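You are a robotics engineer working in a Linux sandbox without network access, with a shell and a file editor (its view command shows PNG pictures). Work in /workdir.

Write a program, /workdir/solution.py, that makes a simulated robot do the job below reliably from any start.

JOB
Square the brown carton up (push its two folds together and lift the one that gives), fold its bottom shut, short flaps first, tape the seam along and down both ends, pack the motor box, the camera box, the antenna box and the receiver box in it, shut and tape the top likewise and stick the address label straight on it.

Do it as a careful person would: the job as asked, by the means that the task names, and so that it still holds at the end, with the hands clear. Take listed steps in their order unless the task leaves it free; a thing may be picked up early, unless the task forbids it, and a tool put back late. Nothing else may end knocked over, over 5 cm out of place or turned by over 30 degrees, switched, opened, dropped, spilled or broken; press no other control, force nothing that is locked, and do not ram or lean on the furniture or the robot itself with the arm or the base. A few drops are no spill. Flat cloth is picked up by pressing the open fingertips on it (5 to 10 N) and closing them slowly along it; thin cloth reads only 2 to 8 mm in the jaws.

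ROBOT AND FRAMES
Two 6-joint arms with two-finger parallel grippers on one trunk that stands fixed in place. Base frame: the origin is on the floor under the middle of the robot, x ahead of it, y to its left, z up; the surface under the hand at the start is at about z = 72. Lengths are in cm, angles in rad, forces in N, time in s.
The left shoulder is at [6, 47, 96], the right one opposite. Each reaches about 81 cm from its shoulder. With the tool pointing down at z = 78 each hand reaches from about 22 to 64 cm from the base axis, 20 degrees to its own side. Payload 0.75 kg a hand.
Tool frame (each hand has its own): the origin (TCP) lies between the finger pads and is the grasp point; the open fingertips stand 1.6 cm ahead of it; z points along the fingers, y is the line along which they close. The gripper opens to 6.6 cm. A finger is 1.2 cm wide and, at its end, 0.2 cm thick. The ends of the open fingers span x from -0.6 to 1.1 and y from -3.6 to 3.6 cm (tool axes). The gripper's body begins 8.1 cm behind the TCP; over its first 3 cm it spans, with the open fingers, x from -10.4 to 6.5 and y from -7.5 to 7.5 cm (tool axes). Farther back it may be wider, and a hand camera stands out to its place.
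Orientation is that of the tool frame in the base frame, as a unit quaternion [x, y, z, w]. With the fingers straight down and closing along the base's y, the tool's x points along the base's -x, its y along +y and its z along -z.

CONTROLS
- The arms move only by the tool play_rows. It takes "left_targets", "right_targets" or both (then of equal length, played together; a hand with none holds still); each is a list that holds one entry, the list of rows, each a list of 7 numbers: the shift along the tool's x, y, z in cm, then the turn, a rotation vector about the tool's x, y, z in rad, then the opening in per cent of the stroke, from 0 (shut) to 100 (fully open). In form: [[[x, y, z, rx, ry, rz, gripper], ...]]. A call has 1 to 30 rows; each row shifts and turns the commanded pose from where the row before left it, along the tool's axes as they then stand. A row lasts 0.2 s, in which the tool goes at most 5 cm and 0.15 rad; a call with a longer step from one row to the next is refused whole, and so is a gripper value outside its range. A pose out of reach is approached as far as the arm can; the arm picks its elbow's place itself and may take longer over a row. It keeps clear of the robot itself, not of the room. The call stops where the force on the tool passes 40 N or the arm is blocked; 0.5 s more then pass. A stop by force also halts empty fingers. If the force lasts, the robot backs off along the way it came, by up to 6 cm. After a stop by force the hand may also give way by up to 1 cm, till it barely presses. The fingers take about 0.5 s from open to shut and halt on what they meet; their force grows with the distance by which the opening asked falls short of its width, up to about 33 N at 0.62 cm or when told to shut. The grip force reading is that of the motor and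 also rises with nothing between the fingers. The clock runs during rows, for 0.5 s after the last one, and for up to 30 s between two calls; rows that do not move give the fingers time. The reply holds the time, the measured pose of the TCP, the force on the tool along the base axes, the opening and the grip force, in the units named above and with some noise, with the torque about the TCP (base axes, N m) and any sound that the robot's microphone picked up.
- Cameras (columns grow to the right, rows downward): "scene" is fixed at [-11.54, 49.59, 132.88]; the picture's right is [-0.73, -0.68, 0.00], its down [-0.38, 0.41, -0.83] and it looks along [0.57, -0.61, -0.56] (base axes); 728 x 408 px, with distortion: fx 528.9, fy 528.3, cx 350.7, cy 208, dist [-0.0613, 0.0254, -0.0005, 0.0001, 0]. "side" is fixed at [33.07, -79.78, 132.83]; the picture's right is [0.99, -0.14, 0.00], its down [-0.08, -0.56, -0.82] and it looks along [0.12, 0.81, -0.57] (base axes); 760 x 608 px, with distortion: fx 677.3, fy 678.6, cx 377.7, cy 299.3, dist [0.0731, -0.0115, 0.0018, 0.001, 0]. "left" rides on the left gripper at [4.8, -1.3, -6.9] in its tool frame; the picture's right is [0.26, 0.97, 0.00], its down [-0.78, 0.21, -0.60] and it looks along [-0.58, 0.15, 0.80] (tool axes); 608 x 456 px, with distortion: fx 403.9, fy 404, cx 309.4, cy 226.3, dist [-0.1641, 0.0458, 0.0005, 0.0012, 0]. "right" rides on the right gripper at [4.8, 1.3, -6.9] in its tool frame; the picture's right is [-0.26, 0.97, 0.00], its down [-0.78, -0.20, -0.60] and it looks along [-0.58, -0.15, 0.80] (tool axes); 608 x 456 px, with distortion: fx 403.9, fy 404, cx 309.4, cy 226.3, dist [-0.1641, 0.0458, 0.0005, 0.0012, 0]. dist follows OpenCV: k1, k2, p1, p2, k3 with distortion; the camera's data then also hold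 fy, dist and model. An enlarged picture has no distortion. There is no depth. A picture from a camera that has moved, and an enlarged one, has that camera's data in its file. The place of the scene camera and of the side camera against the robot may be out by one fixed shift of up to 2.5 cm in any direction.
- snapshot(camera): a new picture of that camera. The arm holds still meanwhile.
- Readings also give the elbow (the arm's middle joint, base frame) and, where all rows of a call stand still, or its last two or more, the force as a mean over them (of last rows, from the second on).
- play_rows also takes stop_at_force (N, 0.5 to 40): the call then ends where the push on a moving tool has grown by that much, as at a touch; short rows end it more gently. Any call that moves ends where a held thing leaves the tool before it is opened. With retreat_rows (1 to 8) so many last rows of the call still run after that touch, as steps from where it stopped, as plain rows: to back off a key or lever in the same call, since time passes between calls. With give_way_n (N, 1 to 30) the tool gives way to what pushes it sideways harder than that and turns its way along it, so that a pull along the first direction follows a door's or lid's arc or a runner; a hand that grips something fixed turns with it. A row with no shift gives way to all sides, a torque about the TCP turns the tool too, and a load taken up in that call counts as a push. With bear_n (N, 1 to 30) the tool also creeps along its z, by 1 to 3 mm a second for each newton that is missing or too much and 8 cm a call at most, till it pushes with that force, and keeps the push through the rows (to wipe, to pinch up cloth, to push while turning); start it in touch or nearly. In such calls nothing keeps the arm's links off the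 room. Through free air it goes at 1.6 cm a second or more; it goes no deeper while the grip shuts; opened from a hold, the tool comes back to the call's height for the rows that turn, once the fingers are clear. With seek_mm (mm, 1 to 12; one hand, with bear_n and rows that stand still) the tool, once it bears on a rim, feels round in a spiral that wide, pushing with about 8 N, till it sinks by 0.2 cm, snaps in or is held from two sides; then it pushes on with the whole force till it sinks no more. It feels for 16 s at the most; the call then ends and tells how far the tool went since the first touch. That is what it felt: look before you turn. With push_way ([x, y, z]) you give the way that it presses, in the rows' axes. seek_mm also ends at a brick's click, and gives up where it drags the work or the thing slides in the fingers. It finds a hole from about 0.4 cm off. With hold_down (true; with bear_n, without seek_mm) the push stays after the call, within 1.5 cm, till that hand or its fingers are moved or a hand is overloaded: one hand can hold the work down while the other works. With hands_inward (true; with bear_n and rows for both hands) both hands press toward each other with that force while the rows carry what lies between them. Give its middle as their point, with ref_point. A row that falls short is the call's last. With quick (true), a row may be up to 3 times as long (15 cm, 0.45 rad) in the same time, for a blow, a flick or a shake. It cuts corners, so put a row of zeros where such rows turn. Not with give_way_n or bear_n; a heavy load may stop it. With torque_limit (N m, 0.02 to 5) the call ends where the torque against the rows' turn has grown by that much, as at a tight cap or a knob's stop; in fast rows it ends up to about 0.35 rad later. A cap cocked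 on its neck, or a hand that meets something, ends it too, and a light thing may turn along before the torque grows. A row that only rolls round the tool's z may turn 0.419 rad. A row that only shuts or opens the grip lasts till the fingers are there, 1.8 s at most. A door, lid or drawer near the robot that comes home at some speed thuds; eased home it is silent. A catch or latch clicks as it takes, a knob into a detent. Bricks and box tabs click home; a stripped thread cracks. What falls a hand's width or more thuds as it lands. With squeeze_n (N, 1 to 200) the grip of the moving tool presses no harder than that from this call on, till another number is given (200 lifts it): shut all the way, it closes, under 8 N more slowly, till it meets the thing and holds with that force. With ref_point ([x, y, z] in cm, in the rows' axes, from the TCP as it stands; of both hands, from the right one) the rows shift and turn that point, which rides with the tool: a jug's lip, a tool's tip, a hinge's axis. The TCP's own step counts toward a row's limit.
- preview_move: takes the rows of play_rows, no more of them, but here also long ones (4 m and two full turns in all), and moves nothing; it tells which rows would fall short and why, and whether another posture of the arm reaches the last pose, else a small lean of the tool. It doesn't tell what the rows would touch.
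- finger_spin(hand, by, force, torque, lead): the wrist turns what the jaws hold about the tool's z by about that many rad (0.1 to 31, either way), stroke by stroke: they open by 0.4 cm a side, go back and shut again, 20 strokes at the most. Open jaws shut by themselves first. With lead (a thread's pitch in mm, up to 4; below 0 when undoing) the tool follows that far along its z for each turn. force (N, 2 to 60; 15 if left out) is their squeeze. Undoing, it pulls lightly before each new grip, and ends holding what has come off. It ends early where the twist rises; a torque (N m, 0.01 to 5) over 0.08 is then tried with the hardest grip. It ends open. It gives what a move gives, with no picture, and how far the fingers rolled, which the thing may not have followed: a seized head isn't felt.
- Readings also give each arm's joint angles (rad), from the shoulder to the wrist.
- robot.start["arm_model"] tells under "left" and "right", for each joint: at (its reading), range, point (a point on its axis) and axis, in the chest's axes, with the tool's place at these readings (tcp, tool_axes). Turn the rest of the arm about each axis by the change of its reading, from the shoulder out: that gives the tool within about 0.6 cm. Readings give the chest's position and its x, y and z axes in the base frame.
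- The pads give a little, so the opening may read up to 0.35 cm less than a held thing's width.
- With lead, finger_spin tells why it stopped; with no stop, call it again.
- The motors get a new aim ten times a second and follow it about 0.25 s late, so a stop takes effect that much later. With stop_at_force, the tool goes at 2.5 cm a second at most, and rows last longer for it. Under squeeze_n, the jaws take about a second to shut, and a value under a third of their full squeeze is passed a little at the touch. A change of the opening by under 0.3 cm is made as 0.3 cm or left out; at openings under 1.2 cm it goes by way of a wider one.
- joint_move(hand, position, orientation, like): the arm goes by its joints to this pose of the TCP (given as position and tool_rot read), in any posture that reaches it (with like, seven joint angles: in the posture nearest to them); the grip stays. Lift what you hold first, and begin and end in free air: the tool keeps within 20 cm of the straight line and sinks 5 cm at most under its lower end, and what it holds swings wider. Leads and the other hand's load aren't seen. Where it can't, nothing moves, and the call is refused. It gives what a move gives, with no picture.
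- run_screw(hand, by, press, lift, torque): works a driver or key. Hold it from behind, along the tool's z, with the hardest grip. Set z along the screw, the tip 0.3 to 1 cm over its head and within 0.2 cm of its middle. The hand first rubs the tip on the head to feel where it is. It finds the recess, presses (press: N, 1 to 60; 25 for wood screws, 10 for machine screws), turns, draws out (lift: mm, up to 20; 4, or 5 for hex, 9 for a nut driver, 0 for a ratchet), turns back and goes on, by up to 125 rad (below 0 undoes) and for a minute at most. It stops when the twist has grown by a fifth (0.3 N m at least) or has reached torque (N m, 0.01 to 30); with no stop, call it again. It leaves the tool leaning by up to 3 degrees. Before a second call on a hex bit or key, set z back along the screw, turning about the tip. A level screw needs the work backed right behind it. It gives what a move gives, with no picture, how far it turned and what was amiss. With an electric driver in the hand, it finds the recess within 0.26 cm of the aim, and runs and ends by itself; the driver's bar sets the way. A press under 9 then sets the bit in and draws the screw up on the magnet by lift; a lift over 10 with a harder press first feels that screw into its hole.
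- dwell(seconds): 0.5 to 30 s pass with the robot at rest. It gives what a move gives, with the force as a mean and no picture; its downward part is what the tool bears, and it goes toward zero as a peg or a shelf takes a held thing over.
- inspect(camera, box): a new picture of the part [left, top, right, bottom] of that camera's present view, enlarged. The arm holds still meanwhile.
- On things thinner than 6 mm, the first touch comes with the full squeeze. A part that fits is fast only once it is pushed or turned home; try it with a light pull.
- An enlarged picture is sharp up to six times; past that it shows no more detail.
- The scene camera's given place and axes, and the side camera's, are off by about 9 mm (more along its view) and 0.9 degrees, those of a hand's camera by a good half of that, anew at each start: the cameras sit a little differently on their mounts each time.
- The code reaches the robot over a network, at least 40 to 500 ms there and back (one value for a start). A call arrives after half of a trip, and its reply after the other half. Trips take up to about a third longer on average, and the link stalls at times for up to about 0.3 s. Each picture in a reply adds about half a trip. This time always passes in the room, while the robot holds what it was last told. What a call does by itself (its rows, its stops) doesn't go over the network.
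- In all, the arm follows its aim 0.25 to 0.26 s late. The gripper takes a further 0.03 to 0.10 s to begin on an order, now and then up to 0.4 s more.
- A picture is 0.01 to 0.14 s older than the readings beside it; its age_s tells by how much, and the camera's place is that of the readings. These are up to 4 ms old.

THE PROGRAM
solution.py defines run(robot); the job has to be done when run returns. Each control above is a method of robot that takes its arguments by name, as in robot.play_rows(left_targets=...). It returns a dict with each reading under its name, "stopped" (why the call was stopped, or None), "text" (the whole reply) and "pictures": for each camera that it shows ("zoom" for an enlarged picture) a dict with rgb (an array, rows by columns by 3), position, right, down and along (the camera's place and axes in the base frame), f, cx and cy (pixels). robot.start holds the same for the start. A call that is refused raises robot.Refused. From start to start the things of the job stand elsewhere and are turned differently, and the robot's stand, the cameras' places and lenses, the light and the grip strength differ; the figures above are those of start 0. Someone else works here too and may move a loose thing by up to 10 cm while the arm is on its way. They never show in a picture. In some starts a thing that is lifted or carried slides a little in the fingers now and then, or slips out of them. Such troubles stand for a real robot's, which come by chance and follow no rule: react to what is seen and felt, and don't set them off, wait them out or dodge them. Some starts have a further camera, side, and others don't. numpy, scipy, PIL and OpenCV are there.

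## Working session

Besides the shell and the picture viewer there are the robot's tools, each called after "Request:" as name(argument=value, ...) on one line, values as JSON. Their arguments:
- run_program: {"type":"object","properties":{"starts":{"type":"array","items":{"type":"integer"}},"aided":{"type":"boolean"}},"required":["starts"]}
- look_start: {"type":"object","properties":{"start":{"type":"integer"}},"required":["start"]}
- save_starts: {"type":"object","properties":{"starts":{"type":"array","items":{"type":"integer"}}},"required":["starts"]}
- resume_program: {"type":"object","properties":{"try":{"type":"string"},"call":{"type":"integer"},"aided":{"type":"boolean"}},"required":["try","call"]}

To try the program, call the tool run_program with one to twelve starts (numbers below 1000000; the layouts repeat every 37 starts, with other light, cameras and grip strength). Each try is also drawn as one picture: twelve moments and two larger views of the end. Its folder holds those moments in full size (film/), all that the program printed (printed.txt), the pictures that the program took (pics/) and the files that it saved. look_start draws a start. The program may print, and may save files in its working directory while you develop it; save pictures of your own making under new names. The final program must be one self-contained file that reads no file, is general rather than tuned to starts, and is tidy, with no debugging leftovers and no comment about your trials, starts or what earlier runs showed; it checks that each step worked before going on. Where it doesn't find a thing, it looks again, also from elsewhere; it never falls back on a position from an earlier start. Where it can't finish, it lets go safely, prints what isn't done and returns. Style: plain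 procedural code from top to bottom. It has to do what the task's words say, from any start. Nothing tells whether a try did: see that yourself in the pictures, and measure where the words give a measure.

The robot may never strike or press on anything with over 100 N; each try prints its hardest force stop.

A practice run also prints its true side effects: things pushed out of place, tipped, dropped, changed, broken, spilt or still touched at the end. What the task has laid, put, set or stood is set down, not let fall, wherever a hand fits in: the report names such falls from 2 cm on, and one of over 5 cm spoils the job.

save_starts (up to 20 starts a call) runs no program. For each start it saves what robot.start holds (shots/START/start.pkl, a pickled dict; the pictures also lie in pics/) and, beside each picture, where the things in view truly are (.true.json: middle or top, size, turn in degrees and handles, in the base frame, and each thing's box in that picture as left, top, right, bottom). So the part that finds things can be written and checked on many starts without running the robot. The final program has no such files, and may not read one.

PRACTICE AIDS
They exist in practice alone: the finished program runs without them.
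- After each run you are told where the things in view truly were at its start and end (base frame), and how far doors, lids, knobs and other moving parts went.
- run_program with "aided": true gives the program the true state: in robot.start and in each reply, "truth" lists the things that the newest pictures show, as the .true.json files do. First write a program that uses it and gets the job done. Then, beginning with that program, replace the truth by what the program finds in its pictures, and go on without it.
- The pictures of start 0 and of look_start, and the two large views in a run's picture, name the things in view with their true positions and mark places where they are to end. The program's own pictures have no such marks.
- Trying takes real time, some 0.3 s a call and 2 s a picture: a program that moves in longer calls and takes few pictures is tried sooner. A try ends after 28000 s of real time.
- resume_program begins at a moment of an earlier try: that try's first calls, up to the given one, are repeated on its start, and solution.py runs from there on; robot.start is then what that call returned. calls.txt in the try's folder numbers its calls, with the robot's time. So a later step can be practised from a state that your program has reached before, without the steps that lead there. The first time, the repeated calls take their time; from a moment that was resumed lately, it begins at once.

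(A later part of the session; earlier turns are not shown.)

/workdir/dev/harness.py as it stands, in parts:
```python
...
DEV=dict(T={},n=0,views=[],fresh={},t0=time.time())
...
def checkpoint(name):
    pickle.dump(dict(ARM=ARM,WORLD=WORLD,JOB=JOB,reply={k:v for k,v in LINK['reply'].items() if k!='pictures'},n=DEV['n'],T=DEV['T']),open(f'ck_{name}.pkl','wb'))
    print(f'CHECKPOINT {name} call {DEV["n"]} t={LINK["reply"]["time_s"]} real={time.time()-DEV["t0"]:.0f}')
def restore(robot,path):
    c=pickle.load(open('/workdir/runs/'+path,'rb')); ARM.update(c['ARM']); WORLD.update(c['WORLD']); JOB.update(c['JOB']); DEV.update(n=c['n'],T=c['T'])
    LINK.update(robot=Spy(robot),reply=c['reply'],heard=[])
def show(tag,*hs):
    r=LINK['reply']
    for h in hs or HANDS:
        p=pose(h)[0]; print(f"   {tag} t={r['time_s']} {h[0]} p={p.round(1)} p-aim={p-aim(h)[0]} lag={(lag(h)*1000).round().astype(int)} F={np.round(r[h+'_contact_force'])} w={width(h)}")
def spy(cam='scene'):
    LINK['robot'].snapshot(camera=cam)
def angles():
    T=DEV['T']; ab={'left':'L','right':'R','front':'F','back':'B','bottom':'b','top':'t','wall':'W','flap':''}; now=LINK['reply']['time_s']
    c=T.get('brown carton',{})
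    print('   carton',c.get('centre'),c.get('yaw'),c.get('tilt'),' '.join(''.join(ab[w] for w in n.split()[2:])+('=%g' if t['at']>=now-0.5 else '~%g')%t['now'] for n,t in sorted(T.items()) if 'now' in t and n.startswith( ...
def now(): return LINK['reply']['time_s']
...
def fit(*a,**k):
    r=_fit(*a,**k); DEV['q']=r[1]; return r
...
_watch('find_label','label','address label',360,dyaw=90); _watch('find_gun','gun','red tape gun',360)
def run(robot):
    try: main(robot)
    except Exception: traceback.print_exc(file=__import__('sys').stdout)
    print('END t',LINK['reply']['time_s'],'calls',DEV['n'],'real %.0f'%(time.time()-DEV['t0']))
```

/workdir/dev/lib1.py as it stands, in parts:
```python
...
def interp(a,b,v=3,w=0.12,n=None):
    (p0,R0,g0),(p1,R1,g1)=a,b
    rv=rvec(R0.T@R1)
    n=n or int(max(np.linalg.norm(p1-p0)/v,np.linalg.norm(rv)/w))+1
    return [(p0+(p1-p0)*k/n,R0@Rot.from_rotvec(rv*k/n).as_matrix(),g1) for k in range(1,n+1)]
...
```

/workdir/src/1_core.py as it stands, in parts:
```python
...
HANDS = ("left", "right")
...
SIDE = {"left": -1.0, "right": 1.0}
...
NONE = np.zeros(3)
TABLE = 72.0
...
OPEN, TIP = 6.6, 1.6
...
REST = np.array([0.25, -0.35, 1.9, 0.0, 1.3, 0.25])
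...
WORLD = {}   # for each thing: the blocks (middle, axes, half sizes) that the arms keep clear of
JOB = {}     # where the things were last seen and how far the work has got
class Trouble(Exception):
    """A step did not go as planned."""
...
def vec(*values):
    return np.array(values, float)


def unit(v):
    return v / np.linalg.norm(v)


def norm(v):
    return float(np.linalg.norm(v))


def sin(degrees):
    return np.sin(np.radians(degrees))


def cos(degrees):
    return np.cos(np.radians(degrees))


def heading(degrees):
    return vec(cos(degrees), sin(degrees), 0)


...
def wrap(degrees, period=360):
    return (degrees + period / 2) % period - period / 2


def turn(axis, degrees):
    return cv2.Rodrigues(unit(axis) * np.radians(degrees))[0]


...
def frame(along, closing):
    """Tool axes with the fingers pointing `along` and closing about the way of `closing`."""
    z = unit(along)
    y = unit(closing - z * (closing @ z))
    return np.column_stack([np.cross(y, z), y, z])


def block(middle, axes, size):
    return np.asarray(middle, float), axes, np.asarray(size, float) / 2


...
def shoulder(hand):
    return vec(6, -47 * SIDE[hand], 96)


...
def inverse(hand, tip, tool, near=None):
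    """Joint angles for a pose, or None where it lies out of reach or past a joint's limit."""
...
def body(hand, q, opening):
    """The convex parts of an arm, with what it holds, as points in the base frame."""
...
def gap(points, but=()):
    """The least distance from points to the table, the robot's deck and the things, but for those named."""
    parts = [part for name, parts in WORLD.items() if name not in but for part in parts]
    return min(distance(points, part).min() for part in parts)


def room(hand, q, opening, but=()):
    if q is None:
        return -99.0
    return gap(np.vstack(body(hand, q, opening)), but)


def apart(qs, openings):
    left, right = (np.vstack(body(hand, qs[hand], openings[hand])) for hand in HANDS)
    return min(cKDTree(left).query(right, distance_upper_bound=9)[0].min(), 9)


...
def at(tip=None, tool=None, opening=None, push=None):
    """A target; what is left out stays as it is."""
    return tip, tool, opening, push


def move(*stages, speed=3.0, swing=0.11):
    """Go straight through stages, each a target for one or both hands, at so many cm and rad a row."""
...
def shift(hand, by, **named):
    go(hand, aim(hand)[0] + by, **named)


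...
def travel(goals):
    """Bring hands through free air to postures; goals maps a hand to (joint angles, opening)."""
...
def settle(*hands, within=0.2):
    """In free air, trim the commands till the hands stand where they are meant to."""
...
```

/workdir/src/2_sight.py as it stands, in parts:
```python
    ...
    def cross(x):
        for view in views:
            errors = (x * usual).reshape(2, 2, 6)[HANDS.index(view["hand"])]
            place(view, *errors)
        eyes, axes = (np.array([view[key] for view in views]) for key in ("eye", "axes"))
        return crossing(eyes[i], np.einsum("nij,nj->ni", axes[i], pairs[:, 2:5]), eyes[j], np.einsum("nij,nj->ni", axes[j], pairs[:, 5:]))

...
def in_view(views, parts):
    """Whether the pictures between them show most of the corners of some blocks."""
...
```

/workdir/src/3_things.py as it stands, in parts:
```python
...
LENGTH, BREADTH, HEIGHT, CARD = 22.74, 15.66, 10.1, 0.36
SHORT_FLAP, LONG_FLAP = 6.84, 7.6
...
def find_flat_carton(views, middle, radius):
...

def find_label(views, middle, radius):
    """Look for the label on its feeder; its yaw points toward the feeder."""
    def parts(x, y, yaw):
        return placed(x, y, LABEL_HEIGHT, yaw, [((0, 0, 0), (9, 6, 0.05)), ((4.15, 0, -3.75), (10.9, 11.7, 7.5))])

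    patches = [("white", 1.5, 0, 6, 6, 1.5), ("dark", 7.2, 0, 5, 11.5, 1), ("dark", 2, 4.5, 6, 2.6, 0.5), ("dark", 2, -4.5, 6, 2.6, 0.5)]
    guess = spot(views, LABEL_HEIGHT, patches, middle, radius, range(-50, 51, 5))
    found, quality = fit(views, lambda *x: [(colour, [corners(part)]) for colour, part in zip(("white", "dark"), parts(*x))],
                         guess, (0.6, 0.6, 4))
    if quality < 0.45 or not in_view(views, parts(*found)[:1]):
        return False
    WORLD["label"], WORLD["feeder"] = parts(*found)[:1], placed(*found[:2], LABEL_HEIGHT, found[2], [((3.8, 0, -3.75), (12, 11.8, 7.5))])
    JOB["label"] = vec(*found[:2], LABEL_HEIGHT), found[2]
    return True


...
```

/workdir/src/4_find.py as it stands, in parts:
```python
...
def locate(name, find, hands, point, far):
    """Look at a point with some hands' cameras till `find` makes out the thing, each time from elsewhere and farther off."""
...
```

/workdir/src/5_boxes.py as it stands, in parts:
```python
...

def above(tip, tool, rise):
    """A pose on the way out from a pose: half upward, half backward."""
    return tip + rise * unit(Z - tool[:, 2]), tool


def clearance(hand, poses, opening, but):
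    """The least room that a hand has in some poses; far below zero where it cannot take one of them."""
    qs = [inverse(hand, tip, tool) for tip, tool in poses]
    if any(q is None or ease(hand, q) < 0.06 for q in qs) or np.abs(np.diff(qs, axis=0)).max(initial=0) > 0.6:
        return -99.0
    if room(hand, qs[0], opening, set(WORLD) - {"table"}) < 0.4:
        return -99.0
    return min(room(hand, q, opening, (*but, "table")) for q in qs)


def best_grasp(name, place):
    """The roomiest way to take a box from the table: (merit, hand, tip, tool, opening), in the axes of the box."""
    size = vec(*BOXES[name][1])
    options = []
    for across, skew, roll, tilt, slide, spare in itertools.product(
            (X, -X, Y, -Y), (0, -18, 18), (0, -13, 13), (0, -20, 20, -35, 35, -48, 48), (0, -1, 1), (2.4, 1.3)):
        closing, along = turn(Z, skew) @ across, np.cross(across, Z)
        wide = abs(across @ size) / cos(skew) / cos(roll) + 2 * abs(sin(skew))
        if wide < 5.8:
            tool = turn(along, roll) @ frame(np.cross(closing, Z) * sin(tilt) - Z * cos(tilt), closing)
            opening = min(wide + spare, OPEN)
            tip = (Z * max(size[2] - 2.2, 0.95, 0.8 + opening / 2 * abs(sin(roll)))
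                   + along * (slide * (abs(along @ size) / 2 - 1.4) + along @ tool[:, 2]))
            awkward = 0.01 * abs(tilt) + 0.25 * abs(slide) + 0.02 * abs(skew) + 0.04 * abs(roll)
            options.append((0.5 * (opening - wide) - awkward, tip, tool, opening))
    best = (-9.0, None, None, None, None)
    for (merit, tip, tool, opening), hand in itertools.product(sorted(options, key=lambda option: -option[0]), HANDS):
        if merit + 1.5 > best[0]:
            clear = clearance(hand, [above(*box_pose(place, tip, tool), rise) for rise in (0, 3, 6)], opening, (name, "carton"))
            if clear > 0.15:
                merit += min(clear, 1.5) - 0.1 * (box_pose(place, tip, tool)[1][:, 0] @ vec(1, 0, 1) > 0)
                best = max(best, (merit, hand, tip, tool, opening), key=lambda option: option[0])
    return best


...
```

Request:
resume_program(try="056_start0", call=102, aided=true)

```text
start 0: the program ran to its end; ended at 173 s after 13 calls; force stops 0; side effects: ct carton back is still touched; ct carton left is still touched; ct motor is still touched; ct camera is still touched; ct antenna is still touched; ct receiver is still touched; picture: runs/057_start0/film.png
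truly, at the start (base frame, cm): brown carton middle [44.3, -10.8, 72.2], turned -108.0 degrees; motor box middle [37.4, 23.9, 74.0], turned 157.0 degrees; brown carton inside top [40.1, -9.4, 79.8], turned -108.0 degrees; camera box middle [31.3, 6.9, 73.8], turned 117.0 degrees; antenna box middle [46.6, 22.0, 73.4], turned -79.0 degrees; receiver box middle [41.0, 9.2, 73.2], turned 88.0 degrees; address label middle [56.1, 13.2, 79.5], turned -66.0 degrees; label feeder middle [59.6, 14.8, 75.7], turned -66.0 degrees; brown carton left bottom flap middle [37.3, -4.9, 72.8], turned to 0.0 degrees (shut 90.0, open 0.0); brown carton back bottom flap middle [31.3, -22.4, 73.1], turned to 0.0 degrees (shut 90.0, open 0.0); brown carton front bottom flap middle [35.9, -8.1, 72.2], turned to 0.0 degrees (shut 90.0, open 0.0); brown carton back wall middle [39.8, -25.1, 73.1], turned to 178.0 degrees (shut 90.0, open 0.0); brown carton right bottom flap middle [30.6, -25.8, 72.4], turned to -0.0 degrees (shut 90.0, open 0.0); brown carton left wall middle [45.4, -7.5, 72.8], turned to 2.0 degrees (shut 90.0, open 0.0); brown carton right wall middle [38.7, -28.4, 72.4], turned to 2.0 degrees (shut 90.0, open 0.0); brown carton back top flap middle [48.2, -27.8, 73.1], turned to 0.0 degrees (shut 90.0, open 0.0)
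truly, at the end (base frame, cm): brown carton middle [39.6, -13.3, 72.2], turned -88.0 degrees; motor box middle [13.9, 4.6, 85.3], turned 89.0 degrees; brown carton inside top [35.1, -13.5, 79.8], turned -88.0 degrees; camera box middle [13.8, -5.0, 85.1], turned 179.0 degrees; antenna box middle [4.0, 4.7, 84.7], turned 178.0 degrees; receiver box middle [3.8, -4.8, 84.5], turned -1.0 degrees; address label middle [56.1, 13.2, 79.5], turned -66.0 degrees; brown carton back wall middle [40.2, -28.3, 73.1], turned to 178.0 degrees (shut 90.0, open 0.0); brown carton left wall middle [39.4, -9.8, 72.8], turned to 2.0 degrees (shut 90.0, open 0.0); brown carton left bottom flap middle [31.0, -10.1, 72.8], turned to 0.0 degrees (shut 90.0, open 0.0); brown carton right wall middle [40.3, -31.8, 72.4], turned to 2.0 degrees (shut 90.0, open 0.0); brown carton back bottom flap middle [31.3, -28.6, 73.1], turned to 0.0 degrees (shut 90.0, open 0.0); brown carton front bottom flap middle [30.7, -13.7, 72.2], turned to 0.1 degrees (shut 90.0, open 0.0); brown carton back top flap middle [49.0, -27.9, 73.1], turned to 0.0 degrees (shut 90.0, open 0.0); brown carton right bottom flap middle [31.8, -32.1, 72.4], turned to 0.1 degrees (shut 90.0, open 0.0); brown carton right top flap middle [48.8, -31.5, 72.4], turned to 0.0 degrees (shut 90.0, open 0.0)
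truly, parts that move: brown carton left bottom flap turns from 90 (shut) to 0 (open) degrees: 0 at the start, 0 to 0 on the way, 0 at the end; brown carton back bottom flap turns from 90 (shut) to 0 (open) degrees: 0 at the start, 0 to 0 on the way, 0 at the end; brown carton front bottom flap turns from 90 (shut) to 0 (open) degrees: 0 at the start, 0 to 0.1 on the way, 0.1 at the end; brown carton back wall turns from 90 (shut) to 0 (open) degrees: 178 at the start, 178 to 178 on the way, 178 at the end; brown carton right bottom flap turns from 90 (shut) to 0 (open) degrees: -0 at the start, -0 to 0.1 on the way, 0.1 at the end; brown carton left wall turns from 90 (shut) to 0 (open) degrees: 2 at the start, 2 to 2 on the way, 2 at the end; brown carton right wall turns from 90 (shut) to 0 (open) degrees: 2 at the start, 2 to 2 on the way, 2 at the end; brown carton back top flap turns from 90 (shut) to 0 (open) degrees: 0 at the start, 0 to 0 on the way, 0 at the end
     165.4 flat carton err [-0.1  0.9] yaw 1.1 q=0.97 cpu 0.2 
5 wanted [-0.47 -1.12  0.  ] 19.76690982485529 got [-0.18 -0.11  0.  ] 10.83029317357466
Traceback (most recent call last):
  File "solution.py", line 1146, in run
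    try: main(robot)
         ~~~~^^^^^^^
  File "solution.py", line 1153, in main
    drag(HANDS,[(m+(g-m)*k,y+(yy-y)*k) for k in np.linspace(0,1,5)]); locate_flat_carton(); print(f,'wanted',g-m,yy-y,'got',JOB['flat carton'][0]-m,JOB['flat carton'][1]-y)
    ~~~~^^^^^^^^^^^^^^^^^^^^^^^^^^^^^^^^^^^^^^^^^^^^^^^^^^^^^^^^^^^^
  File "solution.py", line 1083, in drag
    move(*[{hand: at(*pressing(hand, place)) for hand in hands} for place in places[1:]], speed=1.5)
    ~~~~^^^^^^^^^^^^^^^^^^^^^^^^^^^^^^^^^^^^^^^^^^^^^^^^^^^^^^^^^^^^^^^^^^^^^^^^^^^^^^^^^^^^^^^^^^^^
  File "solution.py", line 395, in move
    raise Trouble("a straight move leaves the arm's reach")
<run_path>.Trouble: a straight move leaves the arm's reach
END t 172.8 calls 115 real 112
```

```bash
cd /workdir && python3 - <<'E'
p='src/3_things.py'; s=open(p).read()
s=s.replace('''def find_label(''','''def carton_frame(carton):
    """The middle of the carton and its axes: along the seam, across it, and toward the flaps that are worked on."""
    u, place = heading(carton["yaw"]), vec(carton["x"], carton["y"], TABLE)
    if carton["lying"]:
        return place + BREADTH / 2 * (cos(carton["shear"]) * u + sin(carton["shear"]) * Z), np.column_stack([u, Z, np.cross(u, Z)])
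    return place + Z * (HEIGHT / 2 + (0.45 if carton["under"] else LONG_FLAP)), turn(Z, carton["yaw"])


def carton_faces(carton):
    """The walls and flaps as quadrangles; a flap's angle is 0 in line with its wall and 90 when shut."""
    slant = heading(carton["shear"]) * BREADTH / 2
    folds = [X * LENGTH / 2 * a + slant * b for a, b in ((-1, -1), (1, -1), (1, 1), (-1, 1), (-1, -1))]
    faces = []
    for a, b, (depth, angle) in zip(folds, folds[1:], [(LONG_FLAP, carton["long"]), (SHORT_FLAP, carton["short"])] * 2):
        along = unit(b - a)
        inward = vec(-along[1], along[0], 0)
        faces.append([a - Z * HEIGHT / 2, b - Z * HEIGHT / 2, b + Z * HEIGHT / 2, a + Z * HEIGHT / 2])
        for way, angle in ((Z, angle), (-Z, carton["under"])):
            hinge = way * (HEIGHT / 2 + 0.4 * max(sin(angle), 0))
            rim = hinge + depth * (way * cos(angle) + inward * sin(angle))
            faces.append([a + 0.5 * along + hinge, b - 0.5 * along + hinge, b - 0.5 * along + rim, a + 0.5 * along + rim])
    middle, axes = carton_frame(carton)
    return middle + np.array(faces) @ axes.T


def set_carton(**changes):
    """Note what is known of the carton, and keep the arms clear of it."""
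    carton = JOB["carton"] = {**JOB.get("carton", {}), **changes}
    axes = turn(Z, carton["yaw"])
    local = carton_faces(carton).reshape(-1, 3) @ axes
    WORLD["carton"] = [block(axes @ (local.min(0) + local.max(0)) / 2, axes, np.ptp(local, axis=0))]


def find_carton(free, views, radius):
    """Fit the squared carton's place, and the angles named in `free`, to the pictures."""
    names = ("x", "y", "yaw", *free)
    guess, steps = vec(*[JOB["carton"][name] for name in names]), [1.5, 1.5, 5] + [12] * len(free)
    around = [guess + np.pad((*heading(way)[:2] * radius * 0.6, yaw), (0, len(free))) for way in (0, 90, 180, 270) for yaw in (-30, 30)]
    for guesses in (guess, around):
        found, quality = fit(views, lambda *x: [("brown", carton_faces({**JOB["carton"], **dict(zip(names, x))}))], guesses, steps)
        if quality > 0.85:
            set_carton(**dict(zip(names, found)))
            return in_view(views, WORLD["carton"])
    return False


def find_label(''')
open(p,'w').write(s)

p='src/5_boxes.py'; s=open(p).read()
a=s.index('def above('); b=s.index('def best_grasp(')
helpers=s[a:b]; s=s[:a]+s[b:]; open(p,'w').write(s)
p='src/1_core.py'; s=open(p).read()
helpers=helpers.replace(" or np.abs(np.diff(qs, axis=0)).max(initial=0) > 0.6:"," or np.abs(np.diff(qs, axis=0)).max(initial=0) > 1:")
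s=s.replace('def apart(',helpers+'def apart(')
s=s.replace('''    return gap(np.vstack(body(hand, q, opening)), but)''','''    return gap(np.vstack(body(hand, q, opening)), but)''').replace('''    if q is None:
        return -99.0
    return gap''','''    return gap''')
s=s.replace('''    if room(hand, qs[0], opening, set(WORLD) - {"table"}) < 0.4:
        return -99.0
''','''    if min(part[:, 2].min() for part in body(hand, qs[0], opening)[2:]) < TABLE + 0.7:
        return -99.0
''')
open(p,'w').write(s)
E
cat > src/6_square.py <<'E'
# ---------------------------------------------------------------- squaring the carton up

PIVOT, SWING, FRONT_WALL = 11.0, 14.9, 7.6
OVERFOLD = 150


def locate_flat_carton():
    middle = JOB["flat carton"][0]
    locate("carton", lambda views, radius: find_flat_carton(views, middle, radius), HANDS, middle, 46)
    middle, yaw = JOB["flat carton"]
    x, y, _ = middle - FRONT_WALL * heading(yaw)
    JOB["carton"] = dict(x=x, y=y, yaw=yaw, lying=True, shear=2, short=0, long=0, under=0)


def locate_carton(*free):
    """Look at the carton with both hands; returns its middle, u and v."""
    locate("carton", partial(find_carton, free), HANDS, carton_frame(JOB["carton"])[0], 42)
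    return carton_frame(JOB["carton"])[0], heading(JOB["carton"]["yaw"]), heading(JOB["carton"]["yaw"] + 90)


def stop_pose(foot, u, back=0.0):
    """The left hand's shut fingertips at the left fold of the carton whose lower wall has its middle at `foot`."""
    return foot - (10.9 + back) * u + 0.5 * Z, frame(u * sin(38) - Z * cos(38), -u)


def fold_pose(foot, u, shear, out, down):
    """The right hand astride the right fold: one finger on the wall below it and the other on the wall above."""
    tool = frame(-u * sin(28) - Z * cos(28), -u)
    finger = foot + (PIVOT + SWING * cos(shear) + out) * u + max(0.4 + SWING * sin(shear) - down, 0.5) * Z
    return finger + 1.8 * tool[:, 1], tool


def clamp_pose(hand, point, u, roll, tilt, back=0.0):
    """Fingertips on an end wall, on the line through a point; at roll 0 the hand's back camera is up, at 90 away from the robot."""
    s, rolled = SIDE[hand], turn(u, -roll)
    return point + s * (LENGTH / 2 + 0.2 + back) * u, frame(-s * u * cos(tilt) - rolled @ Z * sin(tilt), -s * rolled @ np.cross(Z, u))


def squaring_room(middle, yaw):
    """How much room the carton and the hands have to square it up at a place."""
    u = heading(yaw)
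    foot = middle - FRONT_WALL * u
    folded = carton_faces(dict(x=foot[0], y=foot[1], yaw=yaw, lying=True, shear=OVERFOLD, short=0, long=0, under=0))
    edges = np.linspace(folded, np.roll(folded, 1, axis=1), 9).reshape(-1, 3)
    rooms = [gap(edges, ("table", "carton")),
             clearance("left", [stop_pose(foot, u, 1.5), stop_pose(foot, u, -1)], 0, ("carton",)),
             clearance("right", [fold_pose(foot, u, shear, 2, 0) for shear in range(0, OVERFOLD + 1, 30)], 3.6, ("carton",))]
    rooms += [clearance(hand, [clamp_pose(hand, foot + 9.3 * Z, u, 0, 10, back) for back in (0, 2.5)], OPEN, ("carton",)) for hand in HANDS]
    return min(rooms)


def pressing(hand, point, place):
    """The pose in which a hand's shut fingertips bear on a point of the flat carton when that lies at a place."""
    middle, yaw = place
    tip = middle + turn(Z, yaw) @ point
    outward = unit((tip - shoulder(hand)) * (1, 1, 0))
    lean = np.interp(norm(tip - shoulder(hand)), (57, 66), (0, 14))
    return tip, frame(outward * sin(lean) - Z * cos(lean), -SIDE[hand] * np.cross(Z, outward))


def drag(points, places):
    """Slide the flat carton through places; `points` tells for one or both hands where they bear on it."""
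    poses = [{hand: pressing(hand, point, place) for hand, point in points.items()} for place in places]
    travel({hand: (inverse(hand, *above(*poses[0][hand], 5)) if hand in points else REST, 0) for hand in HANDS})
    move({hand: at(tip + 1.2 * Z) for hand, (tip, _) in poses[0].items()})
    settle(*points, within=0.4)
    stages = [{hand: at(tip, push=-5 * Z) for hand, (tip, _) in poses[0].items()}] * 2
    for before, after in zip(poses, poses[1:]):
        stages.append({hand: at(tip, tool, push=3 * unit(tip - before[hand][0]) - 5 * Z) for hand, (tip, tool) in after.items()})
    move(*stages, speed=1.2)
    move({hand: at(push=NONE) for hand in points}, {hand: at(*above(*poses[-1][hand], 5)) for hand in points})


def place_flat_carton():
    """Slide the flat carton to where it lies across the robot with room all round."""
    goals = [(vec(x, y, TABLE), yaw) for x in (39.5, 37.5, 41.5) for y in range(-16, -35, -2) for yaw in (-90, -83, -97)]
    rooms = [min(squaring_room(*goal), 3) for goal in goals]
    for _ in range(6):
        locate_flat_carton()
        middle, yaw = JOB["flat carton"]
        merits = [clear - 0.04 * norm(place - middle) - 0.15 * abs(place[0] - 39.5) - 0.04 * abs(turned + 90)
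                  for clear, (place, turned) in zip(rooms, goals)]
        goal, turned = goals[np.argmax(merits)]
        if abs(yaw + 90) < 13 and 35.5 < middle[0] < 46 and squaring_room(middle, yaw) > min(1.5, max(rooms) - 0.7):
            return
        places = [(middle + (goal - middle) * k, yaw + (turned - yaw) * k) for k in np.linspace(0, 1, 7)]
        ways = []
        for point in (vec(-15, v, 0.8) for v in (0, -4.5, 4.5, -9, 9)):
            good = [tip[0] > 31 and clearance("left", [(tip, tool), above(tip, tool, 5)], 0, ("carton",)) > 1
                    for tip, tool in (pressing("left", point, place) for place in places)]
            ways.append(((good + [False]).index(False), point))
        count, point = max(ways, key=lambda way: way[0])
        if count >= 3:
            drag({"left": point, "right": vec(7, 0, 1.15)}, places[:count])
        else:
            toward = goal - middle if norm(goal - middle) > 3 else 4 * Y
            drag({"right": vec(1, 0, 1.15)}, [(middle + toward * k, yaw) for k in (0, 0.2, 1)])
    raise Trouble("the flat carton does not slide to where there is room")


def square_up():
    """Push the folds together, lift the one that gives, and fold the carton over the other way so that it stays square."""
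    carton = JOB["carton"]
    foot, u, shear = vec(carton["x"], carton["y"], TABLE), heading(carton["yaw"]), min(carton["shear"], 80)
    travel({"left": (inverse("left", *above(*stop_pose(foot, u, 1.5), 6)), 0),
            "right": (inverse("right", *above(*fold_pose(foot, u, shear, 2, 0), 6)), 3.6)})
    move({"left": at(*above(*stop_pose(foot, u, 1.5), 1)), "right": at(*above(*fold_pose(foot, u, shear, 2, 0), 1))})
    settle(*HANDS)
    move({"left": at(*stop_pose(foot, u, 1)), "right": at(*fold_pose(foot, u, shear, 1.5, 0.3))}, speed=0.6)
    show('pre')
    stages = [{"left": at(*stop_pose(foot, u), push=push * u), "right": at(*fold_pose(foot, u, angle, -0.3, 0.7), push=-push * u)}
              for angle, push in [(angle, np.interp(angle, (10, 40, 88), (9, 4, 3))) for angle in np.linspace(shear, 88, 19)]]
    move(*stages[:3], speed=0.7); show('pop'); spy(); angles()
    move(*stages[3:9], speed=0.7); show('mid'); spy(); angles()
    move(*stages[9:], speed=0.8); show('88'); spy(); angles()
    move({"left": at(push=NONE), "right": at(*fold_pose(foot, u, 88, -0.3, 0.9), push=-2 * u - 10 * Z)}, speed=0.6)
    shift("left", -8 * u + 14 * Z); show('press'); spy(); angles()
    over = [at(*fold_pose(foot, u, angle, np.interp(angle, (88, 120), (-0.3, 1)), 0.9), push=-np.interp(angle, (88, 120, 150), (10, 7, 4)) * Z)
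            for angle in np.linspace(92, OVERFOLD, 13)]
    move(*[{"right": target} for target in over], speed=1.3); show('over'); spy(); angles()
    back = [at(*fold_pose(foot, u, angle, 1 + (OVERFOLD - angle) / 30, 1.2 - (OVERFOLD - angle) / 40), push=NONE) for angle in range(OVERFOLD - 5, 84, -10)]
    move(*[{"right": target} for target in back], {"right": at(back[-1][0] + 5 * u + 3 * Z)}, speed=1.5)
    set_carton(shear=85)
    locate_carton("shear")


E
python3 - <<'E'
p='/workdir/dev/harness.py'; s=open(p).read()
s=s.replace('''def run(robot):''','''_fc=find_carton
def find_carton(*a):
    t0=time.process_time(); ok=_fc(*a); c=JOB['carton']; t=DEV['T'].get('brown carton'); m,ax=carton_frame(c); e=''
    if t and 'brown carton' in DEV['fresh']:
        fronts=[m+sg*(BREADTH/2-0.18)*(ax@heading(c['shear'])) for sg in(1,-1)]; e=min((f-t['centre'] for f in fronts),key=norm).round(1); e=f"err {e} yaw {wrap(c['yaw']-t['yaw'],180):.1f}"
    print('    ',now(),'carton','' if ok else 'NOT FOUND',' '.join('%s %.1f'%(k,c[k]) for k in('x','y','yaw',*a[0])),e,'q=%.2f cpu %.1f'%(DEV['q'],time.process_time()-t0)); return ok
def run(robot):''')
open(p,'w').write(s)
E
cat > dev/m3.py <<'E'
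def main(robot):
    restore(robot,'056_start0/ck_parked.pkl')
    place_flat_carton(); print(JOB['carton'])
    checkpoint('placed')
    square_up(); angles()
    checkpoint('squared')
E
dev/mk dev/m3.py
```

```text
03:23:09
```

Request:
resume_program(try="056_start0", call=81, aided=true)

```text
start 0: the program ran to its end; ended at 126 s after 3 calls; force stops 0; side effects: ct motor is still touched; ct camera is still touched; ct antenna is still touched; ct receiver is still touched; picture: runs/058_start0/film.png
truly, at the start (base frame, cm): brown carton middle [44.3, -10.8, 72.2], turned -108.0 degrees; motor box middle [37.4, 23.9, 74.0], turned 157.0 degrees; brown carton inside top [40.1, -9.4, 79.8], turned -108.0 degrees; camera box middle [31.3, 6.9, 73.8], turned 117.0 degrees; antenna box middle [46.6, 22.0, 73.4], turned -79.0 degrees; receiver box middle [41.0, 9.2, 73.2], turned 88.0 degrees; address label middle [56.1, 13.2, 79.5], turned -66.0 degrees; label feeder middle [59.6, 14.8, 75.7], turned -66.0 degrees; brown carton left bottom flap middle [37.3, -4.9, 72.8], turned to 0.0 degrees (shut 90.0, open 0.0); brown carton back bottom flap middle [31.3, -22.4, 73.1], turned to 0.0 degrees (shut 90.0, open 0.0); brown carton front bottom flap middle [35.9, -8.1, 72.2], turned to 0.0 degrees (shut 90.0, open 0.0); brown carton back wall middle [39.8, -25.1, 73.1], turned to 178.0 degrees (shut 90.0, open 0.0); brown carton right bottom flap middle [30.6, -25.8, 72.4], turned to -0.0 degrees (shut 90.0, open 0.0); brown carton left wall middle [45.4, -7.5, 72.8], turned to 2.0 degrees (shut 90.0, open 0.0); brown carton right wall middle [38.7, -28.4, 72.4], turned to 2.0 degrees (shut 90.0, open 0.0); brown carton back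 top flap middle [48.2, -27.8, 73.1], turned to 0.0 degrees (shut 90.0, open 0.0)
truly, at the end (base frame, cm): brown carton middle [44.3, -10.8, 72.2], turned -108.0 degrees; motor box middle [13.9, 4.6, 85.3], turned 89.0 degrees; brown carton inside top [40.1, -9.4, 79.8], turned -108.0 degrees; camera box middle [14.1, -5.1, 85.1], turned 178.0 degrees; antenna box middle [4.1, 4.7, 84.7], turned 179.0 degrees; receiver box middle [3.9, -4.9, 84.5], turned -1.0 degrees; address label middle [56.1, 13.2, 79.5], turned -66.0 degrees; brown carton left bottom flap middle [37.3, -4.9, 72.8], turned to 0.0 degrees (shut 90.0, open 0.0); brown carton front bottom flap middle [35.9, -8.1, 72.2], turned to 0.0 degrees (shut 90.0, open 0.0); brown carton back bottom flap middle [31.3, -22.4, 73.1], turned to 0.0 degrees (shut 90.0, open 0.0); brown carton right bottom flap middle [30.6, -25.8, 72.4], turned to -0.0 degrees (shut 90.0, open 0.0); brown carton back wall middle [39.8, -25.1, 73.1], turned to 178.0 degrees (shut 90.0, open 0.0); brown carton right wall middle [38.7, -28.4, 72.4], turned to 2.0 degrees (shut 90.0, open 0.0); brown carton left wall middle [45.4, -7.5, 72.8], turned to 2.0 degrees (shut 90.0, open 0.0); brown carton right top flap middle [46.8, -31.0, 72.4], turned to -0.0 degrees (shut 90.0, open 0.0); brown carton back top flap middle [48.2, -27.8, 73.1], turned to 0.0 degrees (shut 90.0, open 0.0)
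truly, parts that move: brown carton left bottom flap turns from 90 (shut) to 0 (open) degrees: 0 at the start, 0 to 0 on the way, 0 at the end; brown carton back bottom flap turns from 90 (shut) to 0 (open) degrees: 0 at the start, 0 to 0 on the way, 0 at the end; brown carton front bottom flap turns from 90 (shut) to 0 (open) degrees: 0 at the start, 0 to 0 on the way, 0 at the end; brown carton back wall turns from 90 (shut) to 0 (open) degrees: 178 at the start, 178 to 178 on the way, 178 at the end; brown carton right bottom flap turns from 90 (shut) to 0 (open) degrees: -0 at the start, -0 to -0 on the way, -0 at the end; brown carton left wall turns from 90 (shut) to 0 (open) degrees: 2 at the start, 2 to 2 on the way, 2 at the end; brown carton right wall turns from 90 (shut) to 0 (open) degrees: 2 at the start, 2 to 2 on the way, 2 at the end; brown carton back top flap turns from 90 (shut) to 0 (open) degrees: 0 at the start, 0 to 0 on the way, 0 at the end
     125.5 flat carton err [0.2 0.7] yaw 0.4 q=0.97 cpu 0.3 
Traceback (most recent call last):
  File "solution.py", line 1294, in run
    try: main(robot)
         ~~~~^^^^^^^
  File "solution.py", line 1299, in main
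    place_flat_carton(); print(JOB['carton'])
    ~~~~~~~~~~~~~~~~~^^
  File "solution.py", line 1196, in place_flat_carton
    drag({"left": point, "right": vec(7, 0, 1.15)}, places[:count])
    ~~~~^^^^^^^^^^^^^^^^^^^^^^^^^^^^^^^^^^^^^^^^^^^^^^^^^^^^^^^^^^^
  File "solution.py", line 1166, in drag
    travel({hand: (inverse(hand, *above(*poses[0][hand], 5)) if hand in points else REST, 0) for hand in HANDS})
    ~~~~~~^^^^^^^^^^^^^^^^^^^^^^^^^^^^^^^^^^^^^^^^^^^^^^^^^^^^^^^^^^^^^^^^^^^^^^^^^^^^^^^^^^^^^^^^^^^^^^^^^^^^^^
  File "solution.py", line 440, in travel
    raise Trouble("a pose is out of reach")
<run_path>.Trouble: a pose is out of reach
END t 125.5 calls 84 real 71
```

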